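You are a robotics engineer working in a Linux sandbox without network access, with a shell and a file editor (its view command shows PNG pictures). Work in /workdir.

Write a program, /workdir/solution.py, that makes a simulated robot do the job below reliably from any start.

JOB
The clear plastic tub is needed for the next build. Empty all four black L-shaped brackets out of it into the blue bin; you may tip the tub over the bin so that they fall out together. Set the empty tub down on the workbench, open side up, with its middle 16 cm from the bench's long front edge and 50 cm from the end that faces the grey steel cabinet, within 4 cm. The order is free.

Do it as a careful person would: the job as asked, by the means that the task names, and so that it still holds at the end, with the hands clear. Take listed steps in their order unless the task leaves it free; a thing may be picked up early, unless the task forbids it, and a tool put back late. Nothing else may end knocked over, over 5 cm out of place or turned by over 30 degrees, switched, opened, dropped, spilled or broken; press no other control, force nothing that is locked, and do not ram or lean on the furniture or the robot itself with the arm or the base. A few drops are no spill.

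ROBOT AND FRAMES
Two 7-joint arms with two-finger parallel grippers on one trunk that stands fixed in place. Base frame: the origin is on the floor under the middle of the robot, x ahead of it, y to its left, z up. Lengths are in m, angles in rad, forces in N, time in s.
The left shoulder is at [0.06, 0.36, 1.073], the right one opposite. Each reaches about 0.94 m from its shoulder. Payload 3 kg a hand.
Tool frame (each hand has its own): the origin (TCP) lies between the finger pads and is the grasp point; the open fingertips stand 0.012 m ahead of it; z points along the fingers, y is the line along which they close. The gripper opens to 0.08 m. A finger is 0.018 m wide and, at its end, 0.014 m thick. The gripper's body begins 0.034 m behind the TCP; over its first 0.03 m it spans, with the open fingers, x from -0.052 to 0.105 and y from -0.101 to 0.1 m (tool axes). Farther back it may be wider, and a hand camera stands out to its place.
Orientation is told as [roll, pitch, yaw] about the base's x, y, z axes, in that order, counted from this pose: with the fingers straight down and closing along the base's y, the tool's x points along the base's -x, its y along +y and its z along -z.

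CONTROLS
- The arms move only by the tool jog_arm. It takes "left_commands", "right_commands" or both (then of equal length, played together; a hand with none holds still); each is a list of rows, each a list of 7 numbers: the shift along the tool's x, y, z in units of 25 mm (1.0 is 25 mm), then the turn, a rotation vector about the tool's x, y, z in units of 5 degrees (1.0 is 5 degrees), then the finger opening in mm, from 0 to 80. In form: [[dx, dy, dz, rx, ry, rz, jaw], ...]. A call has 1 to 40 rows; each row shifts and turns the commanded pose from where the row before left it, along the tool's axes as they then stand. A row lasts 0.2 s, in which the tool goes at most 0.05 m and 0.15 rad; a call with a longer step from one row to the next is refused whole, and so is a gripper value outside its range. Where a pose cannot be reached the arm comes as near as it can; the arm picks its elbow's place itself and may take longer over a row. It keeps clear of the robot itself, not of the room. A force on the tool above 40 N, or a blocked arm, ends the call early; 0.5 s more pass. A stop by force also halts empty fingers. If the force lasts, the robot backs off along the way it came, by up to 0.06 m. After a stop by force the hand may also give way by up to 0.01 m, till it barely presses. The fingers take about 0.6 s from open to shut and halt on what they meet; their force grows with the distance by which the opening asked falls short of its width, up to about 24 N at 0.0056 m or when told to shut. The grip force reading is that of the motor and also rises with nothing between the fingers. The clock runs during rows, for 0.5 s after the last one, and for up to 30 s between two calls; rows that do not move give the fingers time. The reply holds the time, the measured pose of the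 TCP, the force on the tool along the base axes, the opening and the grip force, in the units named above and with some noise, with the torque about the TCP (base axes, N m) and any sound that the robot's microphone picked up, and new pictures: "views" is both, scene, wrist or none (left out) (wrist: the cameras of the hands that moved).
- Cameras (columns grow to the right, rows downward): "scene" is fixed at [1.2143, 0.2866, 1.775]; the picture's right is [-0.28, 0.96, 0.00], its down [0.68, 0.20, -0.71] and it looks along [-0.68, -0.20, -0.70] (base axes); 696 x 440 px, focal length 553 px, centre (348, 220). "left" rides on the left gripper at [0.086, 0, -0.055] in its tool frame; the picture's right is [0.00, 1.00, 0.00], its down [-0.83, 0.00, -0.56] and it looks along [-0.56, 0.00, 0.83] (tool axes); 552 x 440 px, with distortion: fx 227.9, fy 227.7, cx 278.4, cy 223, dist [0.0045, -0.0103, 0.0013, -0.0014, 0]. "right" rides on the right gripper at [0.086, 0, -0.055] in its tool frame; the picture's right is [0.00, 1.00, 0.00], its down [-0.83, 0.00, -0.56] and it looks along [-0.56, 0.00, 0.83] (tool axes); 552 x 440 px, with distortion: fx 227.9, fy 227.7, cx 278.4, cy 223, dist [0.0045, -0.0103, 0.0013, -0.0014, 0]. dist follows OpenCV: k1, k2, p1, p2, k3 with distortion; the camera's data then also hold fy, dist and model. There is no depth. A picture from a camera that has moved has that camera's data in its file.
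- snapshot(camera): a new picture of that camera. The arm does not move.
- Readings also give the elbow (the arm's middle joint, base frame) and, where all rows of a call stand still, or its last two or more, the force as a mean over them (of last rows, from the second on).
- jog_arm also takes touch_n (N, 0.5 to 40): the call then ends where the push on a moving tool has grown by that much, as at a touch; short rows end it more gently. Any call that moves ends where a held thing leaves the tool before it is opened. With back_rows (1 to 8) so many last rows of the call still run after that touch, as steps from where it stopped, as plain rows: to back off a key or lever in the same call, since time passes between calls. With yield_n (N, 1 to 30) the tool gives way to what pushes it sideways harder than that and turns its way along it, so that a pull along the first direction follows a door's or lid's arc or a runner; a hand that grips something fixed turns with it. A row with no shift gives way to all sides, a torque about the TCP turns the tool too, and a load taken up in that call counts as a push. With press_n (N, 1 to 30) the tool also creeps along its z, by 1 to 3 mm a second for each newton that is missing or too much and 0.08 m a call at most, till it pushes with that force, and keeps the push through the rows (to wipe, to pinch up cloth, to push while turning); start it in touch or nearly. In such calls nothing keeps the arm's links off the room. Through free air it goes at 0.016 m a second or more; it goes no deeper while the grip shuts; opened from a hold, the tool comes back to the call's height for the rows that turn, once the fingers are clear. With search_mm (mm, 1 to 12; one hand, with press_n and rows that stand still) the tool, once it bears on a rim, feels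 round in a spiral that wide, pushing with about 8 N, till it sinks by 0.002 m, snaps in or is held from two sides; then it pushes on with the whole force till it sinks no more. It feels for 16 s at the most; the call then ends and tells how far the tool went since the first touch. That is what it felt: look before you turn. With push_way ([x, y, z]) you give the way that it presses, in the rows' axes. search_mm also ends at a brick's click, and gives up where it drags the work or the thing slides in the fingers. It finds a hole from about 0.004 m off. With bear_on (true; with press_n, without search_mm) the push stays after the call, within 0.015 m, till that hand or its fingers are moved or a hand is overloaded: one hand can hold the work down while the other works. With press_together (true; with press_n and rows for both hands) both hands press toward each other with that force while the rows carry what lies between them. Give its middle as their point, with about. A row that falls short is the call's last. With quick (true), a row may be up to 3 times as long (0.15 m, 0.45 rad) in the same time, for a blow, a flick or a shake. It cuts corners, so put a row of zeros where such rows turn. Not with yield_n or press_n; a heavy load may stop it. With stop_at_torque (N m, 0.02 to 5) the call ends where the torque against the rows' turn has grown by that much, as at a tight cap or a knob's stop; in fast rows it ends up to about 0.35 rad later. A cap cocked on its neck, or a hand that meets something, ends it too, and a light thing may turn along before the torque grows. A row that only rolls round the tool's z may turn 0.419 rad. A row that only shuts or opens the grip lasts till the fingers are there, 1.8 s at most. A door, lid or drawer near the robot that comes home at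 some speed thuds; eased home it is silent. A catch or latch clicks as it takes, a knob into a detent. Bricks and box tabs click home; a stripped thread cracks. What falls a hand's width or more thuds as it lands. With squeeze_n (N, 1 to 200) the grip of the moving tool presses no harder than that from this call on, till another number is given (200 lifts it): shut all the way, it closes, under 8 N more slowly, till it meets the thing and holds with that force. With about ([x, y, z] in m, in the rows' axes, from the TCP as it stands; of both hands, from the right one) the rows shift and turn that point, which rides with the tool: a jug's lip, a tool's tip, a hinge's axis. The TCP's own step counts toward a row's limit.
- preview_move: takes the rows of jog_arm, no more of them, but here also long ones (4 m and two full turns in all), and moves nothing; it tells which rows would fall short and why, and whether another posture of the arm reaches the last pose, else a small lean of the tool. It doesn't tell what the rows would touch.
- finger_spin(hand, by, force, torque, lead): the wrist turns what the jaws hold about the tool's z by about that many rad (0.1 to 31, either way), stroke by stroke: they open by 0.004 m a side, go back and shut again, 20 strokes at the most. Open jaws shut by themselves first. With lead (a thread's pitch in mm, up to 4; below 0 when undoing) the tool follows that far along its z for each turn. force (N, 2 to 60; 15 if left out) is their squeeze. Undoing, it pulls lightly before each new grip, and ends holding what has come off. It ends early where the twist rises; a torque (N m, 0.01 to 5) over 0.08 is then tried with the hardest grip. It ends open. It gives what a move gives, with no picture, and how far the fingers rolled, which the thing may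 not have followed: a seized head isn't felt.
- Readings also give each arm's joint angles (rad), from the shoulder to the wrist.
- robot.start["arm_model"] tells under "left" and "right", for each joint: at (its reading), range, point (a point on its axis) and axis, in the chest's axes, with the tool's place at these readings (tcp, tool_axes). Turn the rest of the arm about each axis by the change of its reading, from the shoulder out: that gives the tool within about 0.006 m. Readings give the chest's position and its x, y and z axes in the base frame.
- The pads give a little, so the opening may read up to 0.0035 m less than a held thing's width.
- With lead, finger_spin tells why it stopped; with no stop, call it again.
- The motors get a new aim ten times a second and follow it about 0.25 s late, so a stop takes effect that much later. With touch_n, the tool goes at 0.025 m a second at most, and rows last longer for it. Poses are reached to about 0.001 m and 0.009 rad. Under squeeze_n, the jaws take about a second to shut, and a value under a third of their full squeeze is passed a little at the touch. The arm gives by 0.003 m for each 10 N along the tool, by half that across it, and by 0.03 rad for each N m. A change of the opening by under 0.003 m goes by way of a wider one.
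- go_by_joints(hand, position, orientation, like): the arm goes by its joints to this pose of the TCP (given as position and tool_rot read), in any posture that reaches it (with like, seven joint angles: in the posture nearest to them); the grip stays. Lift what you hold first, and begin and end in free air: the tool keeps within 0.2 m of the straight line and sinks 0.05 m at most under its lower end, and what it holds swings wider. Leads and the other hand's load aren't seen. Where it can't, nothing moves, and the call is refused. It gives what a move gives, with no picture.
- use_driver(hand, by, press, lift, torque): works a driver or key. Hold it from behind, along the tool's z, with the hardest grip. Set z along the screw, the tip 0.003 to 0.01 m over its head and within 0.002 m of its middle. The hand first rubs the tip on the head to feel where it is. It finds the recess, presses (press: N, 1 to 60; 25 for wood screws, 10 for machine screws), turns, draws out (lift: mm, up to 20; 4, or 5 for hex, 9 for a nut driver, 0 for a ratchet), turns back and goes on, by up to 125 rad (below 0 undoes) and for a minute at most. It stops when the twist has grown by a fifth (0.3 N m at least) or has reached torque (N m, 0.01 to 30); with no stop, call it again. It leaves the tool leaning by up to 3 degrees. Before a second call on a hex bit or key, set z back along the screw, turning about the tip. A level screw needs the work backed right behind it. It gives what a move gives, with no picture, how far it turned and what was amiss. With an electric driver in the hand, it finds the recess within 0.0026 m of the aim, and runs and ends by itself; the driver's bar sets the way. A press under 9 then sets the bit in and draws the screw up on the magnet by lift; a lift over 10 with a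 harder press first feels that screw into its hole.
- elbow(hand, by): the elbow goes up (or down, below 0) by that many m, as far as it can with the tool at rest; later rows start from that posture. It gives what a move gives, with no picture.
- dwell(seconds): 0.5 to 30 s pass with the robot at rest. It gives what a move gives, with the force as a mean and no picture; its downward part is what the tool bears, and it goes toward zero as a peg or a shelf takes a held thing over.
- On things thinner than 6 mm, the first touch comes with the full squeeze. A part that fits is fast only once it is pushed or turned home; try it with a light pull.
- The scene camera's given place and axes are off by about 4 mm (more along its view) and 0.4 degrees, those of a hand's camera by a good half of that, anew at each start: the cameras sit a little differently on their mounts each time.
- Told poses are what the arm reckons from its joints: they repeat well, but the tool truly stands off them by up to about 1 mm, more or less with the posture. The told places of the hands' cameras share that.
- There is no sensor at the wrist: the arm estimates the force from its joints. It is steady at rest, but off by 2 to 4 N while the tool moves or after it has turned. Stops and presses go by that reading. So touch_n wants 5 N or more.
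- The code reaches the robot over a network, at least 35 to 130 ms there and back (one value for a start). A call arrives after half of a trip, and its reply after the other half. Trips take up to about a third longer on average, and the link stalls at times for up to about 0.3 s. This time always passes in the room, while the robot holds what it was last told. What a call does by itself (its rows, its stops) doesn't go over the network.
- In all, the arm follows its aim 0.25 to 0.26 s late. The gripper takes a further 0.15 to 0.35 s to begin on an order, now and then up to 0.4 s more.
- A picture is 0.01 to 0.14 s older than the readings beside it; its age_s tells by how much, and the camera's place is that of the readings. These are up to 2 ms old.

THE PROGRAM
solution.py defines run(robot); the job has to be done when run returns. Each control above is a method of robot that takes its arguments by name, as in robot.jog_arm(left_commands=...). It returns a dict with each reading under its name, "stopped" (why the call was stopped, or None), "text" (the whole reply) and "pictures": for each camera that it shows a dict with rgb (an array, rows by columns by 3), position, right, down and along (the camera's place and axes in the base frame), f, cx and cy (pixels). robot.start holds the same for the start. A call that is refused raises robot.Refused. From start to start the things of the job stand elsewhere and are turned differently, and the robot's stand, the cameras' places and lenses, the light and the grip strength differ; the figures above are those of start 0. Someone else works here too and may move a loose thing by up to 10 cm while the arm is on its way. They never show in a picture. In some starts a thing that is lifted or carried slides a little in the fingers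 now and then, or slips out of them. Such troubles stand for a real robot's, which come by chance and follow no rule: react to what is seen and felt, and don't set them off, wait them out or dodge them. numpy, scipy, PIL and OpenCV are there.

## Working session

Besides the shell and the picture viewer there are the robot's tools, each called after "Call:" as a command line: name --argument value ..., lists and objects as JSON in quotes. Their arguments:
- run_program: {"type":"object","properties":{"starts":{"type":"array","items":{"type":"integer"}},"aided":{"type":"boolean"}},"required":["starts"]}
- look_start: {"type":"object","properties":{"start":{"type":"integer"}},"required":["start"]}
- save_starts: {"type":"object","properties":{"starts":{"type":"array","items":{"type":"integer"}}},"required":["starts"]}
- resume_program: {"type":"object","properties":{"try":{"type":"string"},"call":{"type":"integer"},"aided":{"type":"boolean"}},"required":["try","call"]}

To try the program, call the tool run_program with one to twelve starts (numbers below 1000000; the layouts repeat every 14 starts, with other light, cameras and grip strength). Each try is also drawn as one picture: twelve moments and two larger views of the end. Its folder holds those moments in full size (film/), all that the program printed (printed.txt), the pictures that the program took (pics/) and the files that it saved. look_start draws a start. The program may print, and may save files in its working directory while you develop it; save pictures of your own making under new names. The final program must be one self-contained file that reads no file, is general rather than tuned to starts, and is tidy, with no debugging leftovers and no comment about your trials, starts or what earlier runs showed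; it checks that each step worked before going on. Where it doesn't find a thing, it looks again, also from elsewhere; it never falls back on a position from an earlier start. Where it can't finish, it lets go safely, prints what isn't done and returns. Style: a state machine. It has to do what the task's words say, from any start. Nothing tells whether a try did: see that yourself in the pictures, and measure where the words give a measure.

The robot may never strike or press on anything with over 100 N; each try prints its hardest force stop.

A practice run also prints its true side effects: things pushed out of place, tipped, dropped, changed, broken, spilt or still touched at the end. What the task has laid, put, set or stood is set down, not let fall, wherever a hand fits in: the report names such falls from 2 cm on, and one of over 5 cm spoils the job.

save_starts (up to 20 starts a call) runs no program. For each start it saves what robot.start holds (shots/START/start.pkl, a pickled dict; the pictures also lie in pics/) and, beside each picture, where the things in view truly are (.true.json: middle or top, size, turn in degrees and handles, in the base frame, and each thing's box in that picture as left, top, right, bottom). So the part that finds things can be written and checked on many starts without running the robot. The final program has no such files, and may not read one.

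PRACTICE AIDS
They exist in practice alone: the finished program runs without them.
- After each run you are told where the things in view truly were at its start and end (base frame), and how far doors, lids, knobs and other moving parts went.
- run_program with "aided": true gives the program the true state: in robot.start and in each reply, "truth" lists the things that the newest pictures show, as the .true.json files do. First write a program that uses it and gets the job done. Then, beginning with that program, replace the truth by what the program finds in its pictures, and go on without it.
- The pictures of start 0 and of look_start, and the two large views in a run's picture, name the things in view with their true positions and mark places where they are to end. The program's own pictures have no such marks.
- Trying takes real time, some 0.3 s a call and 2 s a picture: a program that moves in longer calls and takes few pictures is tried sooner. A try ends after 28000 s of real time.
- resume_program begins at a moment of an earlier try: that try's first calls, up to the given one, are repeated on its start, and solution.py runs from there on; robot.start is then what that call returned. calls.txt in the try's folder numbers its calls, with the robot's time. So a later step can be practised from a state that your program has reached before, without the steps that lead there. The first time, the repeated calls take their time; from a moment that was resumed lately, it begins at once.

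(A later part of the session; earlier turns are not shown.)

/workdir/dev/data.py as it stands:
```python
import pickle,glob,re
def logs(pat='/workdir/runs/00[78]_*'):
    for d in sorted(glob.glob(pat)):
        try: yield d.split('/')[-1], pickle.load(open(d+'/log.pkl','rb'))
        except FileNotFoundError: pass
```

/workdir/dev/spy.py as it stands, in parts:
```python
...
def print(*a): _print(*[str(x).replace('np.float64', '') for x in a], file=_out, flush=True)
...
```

```bash
cd /workdir/dev; cat p4_machine.py; cat p5_job.py
```

```text
# ---------------------------------------------------------------- the robot

class Trouble(Exception):
    """A step did not go as planned."""


class Arm:
    """One arm's controls in terms of tool poses. `readings` is shared by both arms."""

    def __init__(self, robot, side, readings):
        self.robot, self.side, self.readings = robot, side, readings
        self.chain = Chain(robot.start, side)
        self.jaw = 80
        outward = 1 if side == "left" else -1
        self.rest = viewpoint(np.array([0.46, 0.56 * outward, 1.42]), [0.66, 0.26 * outward, BENCH_Z])

    @property
    def pose(self):
        R = Rotation.from_euler("xyz", self.readings[self.side + "_tool_rot"]).as_matrix()
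        return frame(R @ DOWN, self.readings[self.side + "_position"])

    @property
    def joints(self):
        return np.array(self.readings[self.side + "_joint angles"], float)

    @property
    def width(self):
        return self.readings[self.side + "_grip_width"]

    @property
    def holds(self):
        return self.jaw == 0 and self.width > 0.0012

    @property
    def state(self):
        """What the planners start from."""
        return self.chain, self.joints, self.pose

    def jog(self, rows, **options):
        self.readings.update(self.robot.jog_arm(**{self.side + "_commands": rows}, **options))
        return self.readings["stopped"]

    def can_follow(self, path):
        rows = rows_along(self.pose, path, self.jaw)
        try:
            return "fall short" not in self.robot.preview_move(**{self.side + "_commands": rows})["text"]
        except self.robot.Refused:
            return False

    def choose(self, plans):
        """The best of the plans (score, path, ...) that the robot itself finds in reach, or None."""
        return next((plan for plan in plans[:12] if self.can_follow(plan[1])), None)

    def follow(self, path, step=0.03, turn=0.12, **options):
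        """Moves along the path; returns why it was stopped, or None."""
        poses = resample(self.pose, path, step, turn)
        for i in range(0, len(poses), 40):
            stopped = self.jog(rows_along(self.pose, poses[i:i + 40], self.jaw), **options)
            if stopped:
                return stopped
        return None

    def move(self, path, **options):
        """Moves along the path and makes sure that its end was reached, with the load if there is one."""
        held = self.holds
        stopped = self.follow(path, **options)
        if held and not self.holds:
            raise Trouble(f"the {self.side} hand lost its hold")
        if stopped or apart(self.pose, path[-1]) > 0.015:
            raise Trouble(f"the {self.side} hand did not arrive: {stopped or 'out of reach'}")

    def feel_down(self, target, touch_n):
        """Goes slowly to the target or till it touches; returns how far above the target it ends."""
        self.follow([target], step=0.004, touch_n=touch_n)
        return self.pose[2, 3] - target[2, 3]

    def rise_to(self, height):
        if self.pose[2, 3] < height - 0.005:
            self.move([raised(self.pose, height - self.pose[2, 3])], step=0.025)

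    def back_off(self, height):
        """Rises as far as it can toward this height: straight up at first, then nearer to the shoulder."""
        pose = self.pose
        top = raised(pose, max(height - pose[2, 3], 0.05))
        inward = np.append(self.chain.shoulder[:2] - top[:2, 3], 0)
        top[:3, 3] += inward / np.linalg.norm(inward) * np.clip(0.03 - self.chain.spare_reach(top), 0, 0.06)
        self.follow([raised(pose, np.clip(height - pose[2, 3] - 0.08, 0.005, 0.1)), top], step=0.025)

    def park(self):
        if apart(self.pose, self.rest) > 0.03:
            self.move(self.chain.swing(self.joints, self.pose, self.rest, 8), step=0.035)

    def grip(self, jaw):
        self.jaw = jaw
        self.jog([[0, 0, 0, 0, 0, 0, jaw]] * 2)

    def view(self):
        return View(self.robot.snapshot(camera=self.side)["pictures"][self.side], self.pose, self.width)


# ---------------------------------------------------------------- the job

class Job:
    """A state machine: each state is a method that does one step, checks it and returns the next."""

    MAX_STEPS, MAX_TROUBLES = 90, 8
    CLEAR_HEIGHT = BENCH_Z + TUB[2] - PINCH_DEPTH + HOVER

    def __init__(self, robot):
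        self.robot, self.world = robot, World()
        readings = dict(robot.start)
        self.left, self.right = (Arm(robot, side, readings) for side in ("left", "right"))
        self.arm, self.helper = self.left, self.right
        self.pinch = None           # the working hand's pose in the tub's frame
        self.bad_grasps = []
        self.way_back = []          # tool poses that lead from a tipped tub to an upright one
        self.bin_seen = None        # the bin as the helper's camera saw it before the grasp
        self.loaded = True
        self.tolerance = 0.02
        self.troubles = 0
        self.done = False

    def run(self):
        state = self.find_bench
        for _ in range(self.MAX_STEPS):
            try:
                state = state()
            except (Trouble, self.robot.Refused) as trouble:
                print("Trouble:", trouble)
                self.troubles += 1
                state = self.recover if self.troubles <= self.MAX_TROUBLES else None
            if state is None:
                break
        if self.done:
            print("Done: the brackets are in the bin and the empty tub stands at its place.")
        else:
            self.give_up()

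    # ------------------------------------------------------------ helpers

    def work_with(self, arm):
        """Makes this arm the working one and takes the other out of its way."""
        self.arm, self.helper = (arm, self.left if arm is self.right else self.right)
        self.helper.park()

    def arms_by_distance(self, spot):
        return sorted((self.left, self.right), key=lambda arm: np.linalg.norm(arm.chain.shoulder - spot))

    def look_at(self, spot, height=0.40):
        """A view from above the spot, or None where neither hand gets there."""
        spot = np.array([*spot[:2], BENCH_Z])
        for arm in self.arms_by_distance(spot):
            self.work_with(arm)
            plan = arm.choose(plan_looks(*arm.state, self.world, spot, height))
            if plan:
                arm.move(plan[1], step=0.035)
                return arm.view()
        return None

    def note_tub(self, view, tub):
        self.world.tub = tub
        self.world.in_tub = parts_in_tub(view, tub, self.world)
        self.loaded = len(self.world.in_tub) > 0

    def tub_in_place(self):
        tub = self.world.tub
        return tub is not None and np.linalg.norm(tub[:3, 3] - self.world.goal) < self.tolerance

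    def watch_bin(self):
        """The bin's pose to the helper's camera, or None if it is not about where it was."""
        fit = BIN_SHAPE.fit(self.world.bin, [self.helper.view()], FROM_NEAR)
        return fit.pose if fit.share > 0.45 and apart(fit.pose, self.world.bin) < 0.028 else None

    def turn_upright(self):
        if self.way_back:
            here = np.argmin([apart(self.arm.pose, T) for T in self.way_back])
            self.arm.move(self.way_back[here:], turn=0.14)
            self.way_back = []

    def lower_and_release(self, target):
        """Stands the held tub on the bench by feel, lets go and rises."""
        arm = self.arm
        arm.move([raised(target, 0.035)], step=0.025)
        for touch_n in (5, 7):
            above = arm.feel_down(raised(target, -0.008), touch_n) - 0.008
            if above < 0.004:
                break
        if not arm.holds or above > 0.028:
            raise Trouble("the tub did not come to stand on the bench")
        arm.grip(JAW_WALL)
        self.world.tub = target @ inv(self.pinch)
        arm.rise_to(self.CLEAR_HEIGHT)

    def leave_safely(self):
        """Gets the working hand empty and clear of the bench; a held tub goes back where it stood."""
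        arm = self.arm
        if arm.holds:
            self.turn_upright()
            arm.rise_to(self.CLEAR_HEIGHT)
            path = reach_down(*arm.state, self.world.tub @ self.pinch)
            arm.move(path[:SWING])
            self.lower_and_release(path[-1])
        else:
            self.way_back = []
            if arm.jaw == 0:
                self.world.tub = arm.pose @ inv(self.pinch)
                arm.grip(JAW_WALL)
            arm.back_off(self.CLEAR_HEIGHT + 0.04)

    def give_up(self):
        for step in (self.leave_safely, self.arm.park, self.helper.park):
            try:
                step()
            except (Trouble, self.robot.Refused) as trouble:
                print("Trouble:", trouble)
        if self.loaded:
            print("Not done: the tub is not emptied into the bin.")
        if not self.tub_in_place():
            print("Not done: the tub does not stand at its place.")
        if not self.loaded and self.tub_in_place():
            print("Not done: it is not certain that all brackets are in the bin.")

    # ------------------------------------------------------------ states

    def find_bench(self):
        for spot in ((0.66, -0.62), (0.72, -0.48), (0.58, -0.76), (0.66, -0.30)):
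            view = self.look_at(spot)
            self.world.bench = view and find_bench(view)
            if self.world.bench is not None:
                return self.survey
        raise Trouble("the bench's corner was not found")

    def survey(self):
        world = self.world
        spots = [T[:3, 3] for T in (world.tub, world.bin) if T is not None]
        spots += [(world.goal[0], y) for y in (0.17, -0.17, 0.42, -0.42, 0.0)]
        views, world.tub, bin_pose = [], None, None
        for spot in spots:
            view = self.look_at(spot)
            if view is None:
                continue
            views.append(view)
            if bin_pose is None:
                bin_pose = find_bin(views + [self.helper.view()])
            if world.tub is None and (tub := find_tub([view])) is not None:
                self.note_tub(view, tub)
            if world.tub is not None and bin_pose is not None:
                world.bin = bin_pose
                return self.decide
        raise Trouble(f"the {'bin' if bin_pose is None else 'tub'} was not found")

    def decide(self):
        return self.reach if self.loaded or not self.tub_in_place() else self.inspect

    def reach(self):
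        """Picks the hand and the wall that suit what is to come, and looks from above that wall."""
        world = self.world
        options = []
        for arm in self.arms_by_distance(world.tub[:3, 3]):
            options += [(score, path, pinch, arm) for score, path, pinch in
                        plan_grasps(*arm.state, world, self.loaded, self.bad_grasps)]
            if any(score > LEADS_ON / 2 for score, *_ in options):
                break
        for arm in dict.fromkeys(option[3] for option in ranked(options)):
            self.work_with(arm)
            plan = arm.choose([option for option in ranked(options) if option[3] is arm])
            if plan:
                break
        else:
            raise Trouble("no hand reaches the tub")
        _, path, self.pinch, _ = plan
        if self.loaded:
            self.bin_seen = self.watch_bin()
        arm.jaw = JAW_WALL
        arm.move(path[:SWING], step=0.035)
        tub = follow_tub(arm.view(), world.tub)
        if tub is None:
            self.bad_grasps.append(path[-1])
            raise Trouble("the tub is not where it was")
        world.tub = tub
        return self.take

    def take(self):
        arm, world = self.arm, self.world
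        grasp = world.tub @ self.pinch
        self.bad_grasps.append(grasp)
        arm.move([raised(grasp, PINCH_DEPTH + 0.027)], step=0.025)
        if not tub_stands_at(arm.view(), world.tub, world):
            raise Trouble("the tub has moved")
        short = arm.feel_down(grasp, 6)
        if short > 0.003:
            short = arm.feel_down(grasp, 6)
        if short > PINCH_DEPTH - 0.008 or not tub_stands_at(arm.view(), world.tub, world):
            raise Trouble("the fingers did not get round the tub's wall")
        arm.grip(0)
        if not 0.0012 < arm.width < 0.007:
            arm.grip(JAW_WALL)
            raise Trouble("the fingers did not close on the tub's wall")
        self.bad_grasps.pop()
        self.pinch = inv(world.tub) @ raised(grasp, short)
        arm.rise_to(self.CLEAR_HEIGHT + short)
        return self.pour if self.loaded else self.put_down

    def pour(self):
        arm = self.arm
        plan = arm.choose(plan_pours(*arm.state, self.pinch, self.world))
        if not plan:
            return self.put_down
        carry, tip = plan[1][:SWING], plan[1][SWING:]
        arm.move(carry)
        self.way_back = list(tip[::-1])
        arm.move(tip[:SAFE_STEP + 1], turn=0.07)
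        seen = self.watch_bin()
        if seen is None or self.bin_seen is None or apart(seen, self.bin_seen) > 0.008:
            return self.find_bin_again
        arm.move(tip[SAFE_STEP + 1:], turn=0.035)
        self.turn_upright()
        self.loaded = False
        return self.put_down

    def find_bin_again(self):
        self.turn_upright()
        self.arm.back_off(self.CLEAR_HEIGHT)
        scene = View(self.robot.snapshot(camera="scene")["pictures"]["scene"])
        bin_pose = find_bin([self.helper.view(), self.arm.view(), scene])
        if bin_pose is None:
            raise Trouble("the bin is not where it was")
        self.world.bin = bin_pose
        self.bin_seen = self.watch_bin()
        return self.pour

    def put_down(self):
        """Stands the tub on its goal or, where that will not do, within the other hand's reach."""
        arm, world = self.arm, self.world
        misses = (0.0, 0.01, 0.02, 0.028) if arm is self.arms_by_distance(world.goal)[0] else (0.0, 0.01)
        to_goal = None if self.loaded else arm.choose(plan_goal(*arm.state, self.pinch, world, misses))
        plan = to_goal or arm.choose(plan_relay(*arm.state, self.pinch, world, self.helper.chain))
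        if not plan:
            self.bad_grasps.append(world.tub @ self.pinch)
            raise Trouble("there is no room for the tub with this hold")
        arm.move(plan[1][:SWING])
        self.lower_and_release(plan[1][-1])
        if to_goal:
            self.tolerance = max(0.02, np.linalg.norm(world.tub[:3, 3] - world.goal) + 0.005)
        view = arm.view()
        tub = follow_tub(view, world.tub)
        if tub is None:
            return self.survey
        self.note_tub(view, tub)
        return self.decide

    def inspect(self):
        world = self.world
        view = self.look_at(world.bin[:3, 3])
        if view is None or not parts_show_in_bin(view, world.bin):
            raise Trouble("no brackets show in the bin")
        view = self.look_at(world.tub[:3, 3])
        tub = view and follow_tub(view, world.tub)
        if tub is None:
            return self.survey
        self.note_tub(view, tub)
        return self.finish if not self.loaded and self.tub_in_place() else self.reach

    def finish(self):
        self.arm.park()
        self.helper.park()
        self.done = True
        return None

    def recover(self):
        self.leave_safely()
        return self.find_bench if self.world.bench is None else self.survey


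def run(robot):
    Job(robot).run()
```

```bash
cd /workdir/dev; cat spy.py; cat summ.sh; cat tr.py; cat show.py; cat load.py; ls ../runs
```

```text
# ======== dev logging only ========
import pickle, time
_out = open('notes.txt', 'w'); _print = print
def print(*a): _print(*[str(x).replace('np.float64', '') for x in a], file=_out, flush=True)
CHUNK = 0
class Spy:
    def __init__(s, robot): s.r = robot; s.start = robot.start; s.Refused = robot.Refused; s.T = {}; s.log = []; s.tag = ''; s.job = None; s.upd(robot.start); s.last = {}
    def upd(s, r):
        for t in r.get('truth', []) or []: s.T[t['name']] = t
    def preview_move(s, **k): return s.r.preview_move(**k)
    def jog_arm(s, **k):
        j = s.job; key = j.arm.side + '_commands'
        if CHUNK and j.arm.holds and key in k and 'touch_n' not in k and len(k[key]) > CHUNK:
            for i in range(0, len(k[key]), CHUNK):
                r = s.jog_arm(**{**k, key: k[key][i:i + CHUNK]})
                if r['stopped']: break
            return r
        r = s.r.jog_arm(**k)
        if CHUNK and j.arm.jaw == 0:
            j.arm.readings.update(r); s.snapshot(j.arm.side); s.log.pop()
        heard = [l for l in r['text'].split('\n') if 'heard' in l]
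        if (r['stopped'] and 'touch_n' not in k) or (heard and s.tag != 'pour'): print('  !! STOP', s.tag, r['stopped'], heard, 't', r['time'], 'w', r[j.arm.side + '_grip_width'], r[j.arm.side + '_position'])
        return r
    def snapshot(s, camera):
        r = s.r.snapshot(camera=camera); s.upd(r); j = s.job
        fresh = [t['name'] for t in r.get('truth', []) or []]
        s.log.append(dict(tag=s.tag, cam=camera, pic=r['pictures'][camera], truth=dict(s.T), fresh=fresh, time=j.left.readings['time'], pinch=j.pinch, holds=j.arm.holds, side=j.arm.side,
                          est=dict(tub=j.world.tub, bin=j.world.bin, bench=j.world.bench), pose={a.side: a.pose for a in (j.left, j.right)}, width={a.side: a.width for a in (j.left, j.right)}))
        if 'clear parts tub' in fresh and j.arm.holds:
            t = s.T['clear parts tub']; E = j.arm.pose @ inv(j.pinch); c = apply(E, [[0, 0, 0.026]])[0]
            print('  held', s.tag, j.arm.readings['time'], j.arm.width, round(j.arm.pose[2, 3], 3), 'off(tool,mm)', np.round(j.arm.pose[:3, :3].T @ (np.array(t['centre']) - c) * 1000), 'tilt', t.get('tilt'), 'exp', round(np.degrees(np.arccos(min(1, E[2, 2])))))
        return r
    def errs(s):
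        w = s.job.world; o = []
        for n, T, d in (('clear parts tub', w.tub, 0), ('parts bin', w.bin, 90)):
            if T is not None and n in s.T and not (d == 0 and s.job.arm.holds):
                t = s.T[n]; o.append(f"{n[-3:]} {np.round((T[:2, 3] - t['centre'][:2]) * 1000)} {np.degrees(wrap(heading(T[:3, 0]) - np.radians(t['yaw'] - d), np.pi)):.0f}")
        if w.bench is not None and s.tag == 'find_bench' and 'workbench front strip' in s.T: o.append(f"goal {np.round((w.goal[:2] - s.T['workbench front strip']['top'][:2] - [.02, -.34]) * 1000)}")
        return ' '.join(o)
def run(robot):
    spy = Spy(robot); job = Job(spy); spy.job = job
    def wrapped(name):
        f = getattr(job, name)
        def g():
            spy.tag = name; t0 = time.process_time()
            try: return f()
            finally: print(name, job.arm.side[0], 't', job.left.readings['time'], 'cpu', round(time.process_time() - t0, 1), 'loaded' * job.loaded, spy.errs(), *([np.round(job.pinch[:3, 3], 3), job.arm.width] if name == 'take' else []))
        setattr(job, name, g)
    for n in STATES: wrapped(n)
    try: job.run()
    finally:
        pickle.dump(spy.log, open('log.pkl', 'wb'))
        print('END', job.done, 'troubles', job.troubles, 't', job.left.readings['time'])
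STATES = 'find_bench survey reach take pour find_bin_again put_down inspect finish recover give_up'.split()
for d in "$@"; do d=/workdir/runs/${d#/workdir/runs/}; echo "== ${d##*/} $(grep END $d/notes.txt) $(grep -o 'goal.*' $d/notes.txt | head -1) $(grep -c '^take' $d/notes.txt) takes"; grep -E '!!|Trouble|Not done|^find_bin_again' $d/notes.txt | sed 's/; the commanded pose is now the measured one//' | cut -c1-200; awk '/^  held/{s=$0; sub(/.*mm\) \[/,"",s); sub(/\].*/,"",s); n=split(s,a," "); m=0; for(i=1;i<=n;i++){v=a[i]+0; if(v<0)v=-v; if(v>m)m=v}; if(m>5 && $0!=l && $2=="held" || m>5 && $0!=l && $1=="held")print; l=$0}' $d/notes.txt; done
import pickle,sys,numpy as np
log=pickle.load(open('/workdir/runs/'+sys.argv[1]+'/log.pkl','rb')); last=None
for i,e in enumerate(log):
    t=e['truth'].get('clear parts tub',{}); cur=(t.get('centre'),t.get('yaw'),t.get('tilt'))
    if cur!=last: print(i,e['time'],e['tag'],e['cam'],cur)
    last=cur
import sys,pickle
from PIL import Image, ImageDraw
run,a,b=sys.argv[1],int(sys.argv[2]),int(sys.argv[3]); sc=float(sys.argv[4]) if len(sys.argv)>4 else 0.7
log=pickle.load(open(run+'/log.pkl','rb'))[a:b]
w,h=int(552*sc),int(440*sc); cols=4
M=Image.new('RGB',(w*cols,h*((len(log)+cols-1)//cols)))
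for k,e in enumerate(log):
    im=Image.fromarray(e['pic']['rgb']).resize((w,h),Image.LANCZOS); ImageDraw.Draw(im).text((3,3),f"{a+k} {e['tag']} {e['cam']}",fill='yellow')
    M.paste(im,((k%cols)*w,(k//cols)*h))
M.save('/workdir/view/m.png')
for _f in ['p1_geometry.py','p2_planning.py','p3_vision.py']: exec(open('/workdir/dev/'+_f).read())
from data import logs
import pickle,json,time,sys
def view_of(e): return View(e['pic']) if e['cam']=='scene' else View(e['pic'],e['pose'][e['cam']],e['width'][e['cam']])
def true_pose(e,name):
    t=e['truth'][name]; return on_bench(*t['centre'][:2],np.radians(t['yaw']-(90 if 'bin' in name else 0)))
def err(T,G,per):
    if T is None: return None
    d=(T-G)[:2,3]; return np.array([d[0]*1000,d[1]*1000,np.degrees(wrap(heading(T[:3,0])-heading(G[:3,0]),per))])
def draw(e,items,scale=1):
    v=view_of(e); im=cv2.resize(np.ascontiguousarray(e['pic']['rgb'][...,::-1]),None,fx=scale,fy=scale)
    for shape,T in items:
        if T is None: continue
        p,out,off,pix,found,due=shape.measure(T,v,0.005); hit=found&(np.abs(off)<np.maximum(0.0035,1.6*pix))
        for uv,h,d in zip(v.project(p),hit,due): cv2.circle(im,tuple(np.round((uv+.5)*scale).astype(int).tolist()),1,(0,255,0) if h else (0,0,255) if d else (255,255,0),-1)
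    return im
def sheet(ims,cols=3,size=(552,440)):
    ims=[cv2.resize(i,size) for i in ims]; ims+=[ims[0]*0]*(-len(ims)%cols)
    cv2.imwrite('/workdir/view/m.png',np.vstack([np.hstack(ims[i:i+cols]) for i in range(0,len(ims),cols)]))
def all_logs(pat='/workdir/runs/00[78]_*'): return dict(logs(pat))
002_start7
003_start0
004_start0
005_start3
005_start9
006_start3
006_start9
007_start1
007_start2
007_start4
007_start5
007_start6
007_start7
007_start8
007_start9
008_start10
008_start11
008_start12
008_start13
008_start14
008_start15
008_start16
008_start17
008_start18
008_start19
008_start20
008_start21
009_start22
009_start23
009_start24
010_start24
011_start25
011_start26
011_start27
011_start28
011_start29
011_start30
011_start31
011_start32
011_start33
011_start34
011_start35
011_start36
012_start22
012_start27
012_start30
```

```bash
cd /workdir/runs; ls 011_start32; cat 011_start32/notes.txt; cat 011_start24/notes.txt 2>/dev/null; cat 011_start36/notes.txt; cat /workdir/dev/ev3.py /workdir/dev/ev4.py /workdir/dev/exp2.py
```

```text
calls.txt
film
film.png
log.pkl
notes.txt
pics
printed.txt
solution.py
find_bench r t 8.6 cpu 0.2 loaded goal [5. 0.]
survey l t 20.6 cpu 0.7 loaded tub [ 2. -0.] -1 bin [1. 1.] -0
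reach l t 25.5 cpu 0.8 loaded tub [2. 1.] -0 bin [1. 1.] -0
take l t 33.8 cpu 0.1 loaded bin [1. 1.] -0 [0.096 0.    0.029] 0.0027
  held pour 44.1 0.0023 1.22 off(tool,mm) [-0. -2. 37.] tilt 60 exp 62
pour l t 44.1 cpu 0.2 loaded bin [ 1. 29.] -11
  held find_bin_again 47.7 0.0023 1.139 off(tool,mm) [-2. -5. 41.] tilt 8 exp 0
  held find_bin_again 47.7 0.0023 1.139 off(tool,mm) [-2. -5. 41.] tilt 8 exp 0
  held find_bin_again 47.7 0.0023 1.139 off(tool,mm) [-2. -5. 41.] tilt 8 exp 0
  held find_bin_again 47.7 0.0023 1.139 off(tool,mm) [-2. -5. 41.] tilt 8 exp 0
find_bin_again l t 47.7 cpu 0.7 loaded bin [1. 2.] 0
  held pour 56.1 0.002 1.22 off(tool,mm) [-1. -3. 41.] tilt 61 exp 62
pour l t 67.7 cpu 0.2  bin [1. 2.] 0
put_down l t 75.4 cpu 0.3  bin [1. 2.] 0
Trouble: the tub did not come to stand on the bench
  !! STOP recover stopped in row 10 (left hand): the held thing left the tool; the commanded pose is now the measured one [] t 79.7 w 0.0 [0.6064, 0.0049, 1.0884]
recover l t 79.7 cpu 0.0  tub [-98. 296.] 55 bin [1. 2.] 0
Trouble: the left hand lost its hold
recover l t 82.2 cpu 0.0  tub [-50.  -4.] -59 bin [1. 2.] 0
survey r t 90.6 cpu 0.7  tub [-1. -1.] 0 bin [ 2. -3.] -0
reach r t 95.0 cpu 0.2  tub [-2.  1.] 0 bin [ 2. -3.] -0
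take r t 103.2 cpu 0.1  bin [ 2. -3.] -0 [-0.096  0.     0.028] 0.0027
put_down r t 114.5 cpu 0.1  tub [-1.  1.] -0 bin [ 2. -3.] -0
inspect r t 129.6 cpu 0.2  tub [-1.  1.] -0 bin [ 2. -3.] -0
finish r t 133.4 cpu 0.0  tub [-1.  1.] -0 bin [ 2. -3.] -0
Done: the brackets are in the bin and the empty tub stands at its place.
END True troubles 2 t 133.4
find_bench r t 8.6 cpu 0.2 loaded goal [ 1. -2.]
survey l t 20.5 cpu 0.8 loaded tub [1. 0.] -0 bin [2. 1.] 1
reach l t 25.8 cpu 0.9 loaded tub [1. 2.] -0 bin [2. 1.] 1
take l t 34.1 cpu 0.1 loaded bin [2. 1.] 1 [-0.096 -0.     0.028] 0.0026
  held pour 42.0 0.0026 1.22 off(tool,mm) [-0. -2.  2.] tilt 63 exp 62
pour l t 53.3 cpu 0.3  bin [2. 1.] 1
put_down l t 65.0 cpu 0.3  tub [1. 2.] -0 bin [2. 0.] 1
reach r t 75.4 cpu 0.2  tub [0. 0.] -0 bin [2. 0.] 1
  !! STOP take stopped in row 7 (right hand): the held thing left the tool; the commanded pose is now the measured one [] t 83.9 w 0.0 [0.6129, 0.1702, 1.0634]
take r t 83.9 cpu 0.1  tub [0. 0.] -0 bin [2. 0.] 1 [-0.096  0.     0.029] 0.0
Trouble: the right hand lost its hold
recover r t 86.7 cpu 0.0  tub [ 1. -1.] -1 bin [2. 0.] 1
survey l t 97.1 cpu 0.8  tub [2. 2.] -0 bin [1. 2.] -0
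reach r t 108.2 cpu 0.2  tub [1. 0.] -1 bin [1. 2.] -0
  !! STOP take stopped in row 7 (right hand): the held thing left the tool; the commanded pose is now the measured one [] t 116.7 w 0.0 [0.618, 0.1715, 1.0634]
take r t 116.7 cpu 0.1  tub [1. 0.] -1 bin [1. 2.] -0 [-0.096 -0.     0.029] 0.0
Trouble: the right hand lost its hold
recover r t 119.5 cpu 0.0  tub [ 2. -0.] -1 bin [1. 2.] -0
survey l t 129.7 cpu 0.8  tub [ 1. -0.] 1 bin [ 1. -1.] 1
reach r t 140.9 cpu 0.2  tub [-0.  1.] 0 bin [ 1. -1.] 1
take r t 149.5 cpu 0.1  bin [ 1. -1.] 1 [-0.096  0.     0.029] 0.0026
put_down r t 163.7 cpu 0.1  tub [-1.  0.] 0 bin [ 1. -1.] 1
inspect r t 173.3 cpu 0.1  tub [-1. -2.] -0 bin [ 1. -1.] 1
finish r t 177.3 cpu 0.0  tub [-1. -2.] -0 bin [ 1. -1.] 1
Done: the brackets are in the bin and the empty tub stands at its place.
END True troubles 2 t 177.3
exec(open('load.py').read())
for name,log in logs('/workdir/runs/012_*'):
    s=name; t0=None
    for e in log:
        if e['tag'][:3] in('ref','clo','lif','ove'):
            t,a,b=rim_slope(view_of(e),e['pose'][e['cam']],e['pinch']); t0=t0 or t
            s+=f"\n  " *(e['tag'][:3]=='lif')+f" {e['tag']} {t:.3f} -> {32*(t0/t-1):.1f} ({a*100:.0f}/{b*100:.0f})"
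    print(s)
PINCH_DEPTH=0.018
for name,log in logs('/workdir/runs/00[78]_*'):
    s=name[4:]
    for e in log:
        if e['tag']=='down': side=e['cam']; pinch=inv(true_pose(e,'clear parts tub'))@e['pose'][side]; t0=None
        if e['tag'] in('down','lift','carry','tip60','untip','over','low') and e['cam']==side and abs(pinch[0,3])>0.08:
            t,a,b=rim_slope(view_of(e),e['pose'][side],pinch); s+=' |'*(t0 is None); t0=t0 or t
            s+=f" {37*(t0/t-1):.0f}({a*100:.0f}/{b*100:.0f})"
    print(s)
exec(open('load.py').read())
n=0; ims=[]; t0=time.time()
for name,log in logs(sys.argv[1]):
    for i,e in enumerate(log):
        if e['cam']=='scene' or e['est']['bench'] is None or e['tag'] not in('survey','inspect','pour','put_down'): continue
        w=World(); w.bench=e['est']['bench']; w.bin=e['est']['bin'] if e['est']['bin'] is not None else true_pose(e,'parts bin'); w.tub=true_pose(e,'clear parts tub'); n+=1
        v=view_of(e); P=parts_on_bench(v,w)
        if P:
            print(name,i,e['tag'],e['cam'],[(np.round(p.mean(0)[:2],2).tolist(),round(w.depth(p).mean(),2),round(len(p)*.04,1)) for p in P])
            im=np.ascontiguousarray(e['pic']['rgb'][...,::-1])
            for p in P: cv2.circle(im,tuple(v.project(p.mean(0)).astype(int).tolist()),14,(0,0,255),1)
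            ims.append(im)
print(n,(time.time()-t0)/n)
if ims: sheet(ims[::max(1,len(ims)//6)][:6])

_run = run
def run(robot):
    spy = Spy(robot); job = Job(spy); spy.job = job
    try:
        job.find_bench(); job.survey(); job.reach()
        arm, w = job.arm, job.world; p0 = job.pinch; grasp = w.tub @ p0
        arm.move([raised(grasp, 0.05)]); arm.feel_down(grasp, 6); spy.tag = 'ref'; arm.view()
        for s in (0, 0.008, 0.015, 0.021, 0.026, 0.030):
            g = grasp @ frame(np.eye(3), [0, 0, -s]); arm.move([g], step=0.01); arm.grip(0); w0 = arm.width
            spy.tag = f'closed{s}'; 
            if s == 0: arm.view()
            try:
                arm.move([raised(g, 0.19)], step=0.025); spy.tag = f'lift{s}'; arm.view(); w1 = arm.width
                if s < 0.028:
                    over = raised(g, 0.19); over[:2, 3] += 0.75 * (w.bin[:2, 3] - w.tub[:2, 3]); arm.move([over]); spy.tag = f'over{s}'; arm.view()
                    arm.move([raised(g, 0.19)])
                print('slide', s, w0, w1, arm.width, arm.readings[arm.side + '_grip_force'])
                arm.move([raised(g, 0.04)], step=0.025); print(' touch', round(arm.feel_down(raised(g, -0.008), 5) - 0.008, 4)); arm.grip(JAW_WALL)
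            except Trouble as t: print('slide', s, w0, t); break
    finally:
        pickle.dump(spy.log, open('log.pkl', 'wb'))
```

View /workdir/start0/pics/000_scene.png

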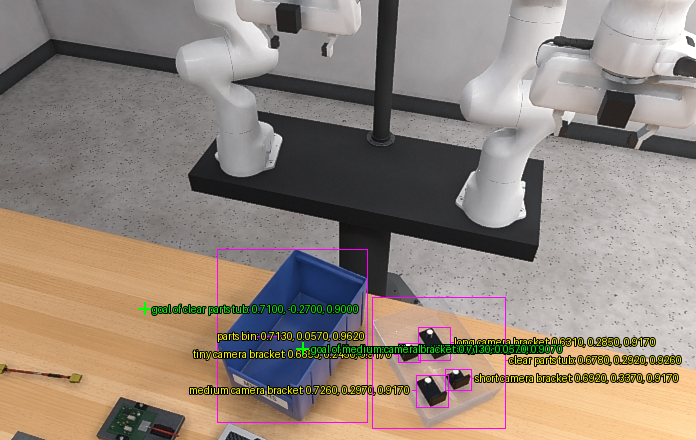

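```bash
cd /workdir/dev; cat data.py; python3 - <<'E'
import pickle,glob,collections,numpy as np
c=collections.Counter()
for d in sorted(glob.glob('/workdir/runs/0[01]*')):
    try: log=pickle.load(open(d+'/log.pkl','rb'))
    except Exception: continue
    ws=[round(e['width'][e.get('side',e['cam'])]*1e4) for e in log if e.get('holds')]
    if ws: print(d[-11:],ws,end='; ')
print()
log=pickle.load(open('/workdir/runs/011_start25/log.pkl','rb'))
for e in (log[2],log[-1]):
    for n,t in e['truth'].items():
        if 'bracket' in n: print(t)
E
grep -h '^take' ../runs/011_*/notes.txt | awk '{print $NF}' | sort | uniq -c; cat ../runs/011_start29/notes.txt ../runs/011_start35/notes.txt ../runs/009_start24/notes.txt | grep -B1 '!!' | cut -c1-220
```

```text
import pickle,glob,re
def logs(pat='/workdir/runs/00[78]_*'):
    for d in sorted(glob.glob(pat)):
        try: yield d.split('/')[-1], pickle.load(open(d+'/log.pkl','rb'))
        except FileNotFoundError: pass
009_start22 [27]; 009_start23 [27]; 009_start24 [27]; 010_start24 [27]; 011_start25 [27]; 011_start26 [29]; 011_start27 [26]; 011_start28 [29]; 011_start29 [26]; 011_start30 [27]; 011_start31 [25]; 011_start32 [23, 23, 23, 23, 23, 20]; 011_start33 [25]; 011_start34 [26]; 011_start35 [27]; 011_start36 [26]; 012_start22 [27, 27, 27, 27, 27, 27, 27, 24, 24, 22, 22, 20]; 012_start27 [26, 26, 26, 26, 26, 26, 26, 24, 24, 23, 23, 20]; 012_start30 [27, 27, 27, 27, 27, 27, 27, 23, 27, 23, 23, 20]; 
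{'name': 'short camera bracket', 'centre': [0.619, 0.169, 0.917], 'size': [0.03, 0.03, 0.026], 'yaw': 15.0, 'tilt': 0, 'foot_top_z': [0.904, 0.93]}
{'name': 'long camera bracket', 'centre': [0.696, 0.189, 0.917], 'size': [0.06, 0.03, 0.026], 'yaw': 15.0, 'tilt': 0, 'foot_top_z': [0.904, 0.93]}
{'name': 'tiny camera bracket', 'centre': [0.683, 0.239, 0.917], 'size': [0.025, 0.03, 0.026], 'yaw': 15.0, 'tilt': 0, 'foot_top_z': [0.904, 0.93]}
{'name': 'medium camera bracket', 'centre': [0.606, 0.219, 0.917], 'size': [0.05, 0.03, 0.026], 'yaw': 15.0, 'tilt': 0, 'foot_top_z': [0.904, 0.93]}
{'name': 'short camera bracket', 'centre': [0.711, 0.047, 0.919], 'size': [0.03, 0.03, 0.026], 'yaw': -44.0, 'tilt': 90, 'foot_top_z': [0.904, 0.934]}
{'name': 'long camera bracket', 'centre': [0.642, -0.006, 0.917], 'size': [0.06, 0.03, 0.026], 'yaw': -31.0, 'tilt': 0, 'foot_top_z': [0.904, 0.93]}
{'name': 'tiny camera bracket', 'centre': [0.672, 0.014, 0.916], 'size': [0.025, 0.03, 0.026], 'yaw': 39.0, 'tilt': 90, 'foot_top_z': [0.904, 0.929]}
{'name': 'medium camera bracket', 'centre': [0.719, -0.016, 0.913], 'size': [0.05, 0.03, 0.026], 'yaw': -33.0, 'tilt': 168, 'foot_top_z': [0.895, 0.931]}
      3 0.0
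      4 0.0025
      7 0.0026
     11 0.0027
      3 0.0029
      1 0.0282
reach l t 25.6 cpu 1.0 loaded tub [-1.  3.] -0 bin [4. 1.] 0
  !! STOP take stopped in row 7 (left hand): the held thing left the tool; the commanded pose is now the measured one [] t 34.1 w 0.0 [0.6721, 0.2845, 1.0785]
--
take l t 107.0 cpu 0.1  bin [ 0. -2.] -0 [-0.096  0.     0.029] 0.0027
  !! STOP put_down stopped in row 7 (left hand): the held thing left the tool; the commanded pose is now the measured one [] t 109.3 w 0.0 [0.6473, 0.204, 1.0895]
--
pour l t 54.5 cpu 0.2  bin [ 0. -2.] -0
  !! STOP put_down stopped in row 14 (left hand): the held thing left the tool; the commanded pose is now the measured one [] t 58.2 w 0.0 [0.6068, -0.1953, 1.0893]
--
take r t 103.0 cpu 0.1  bin [-5.  6.] -1 [-0.096  0.     0.028] 0.0027
  !! STOP put_down stopped in row 6 (right hand): the held thing left the tool; the commanded pose is now the measured one [] t 108.7 w 0.0 [0.6102, -0.2664, 0.9633]
```

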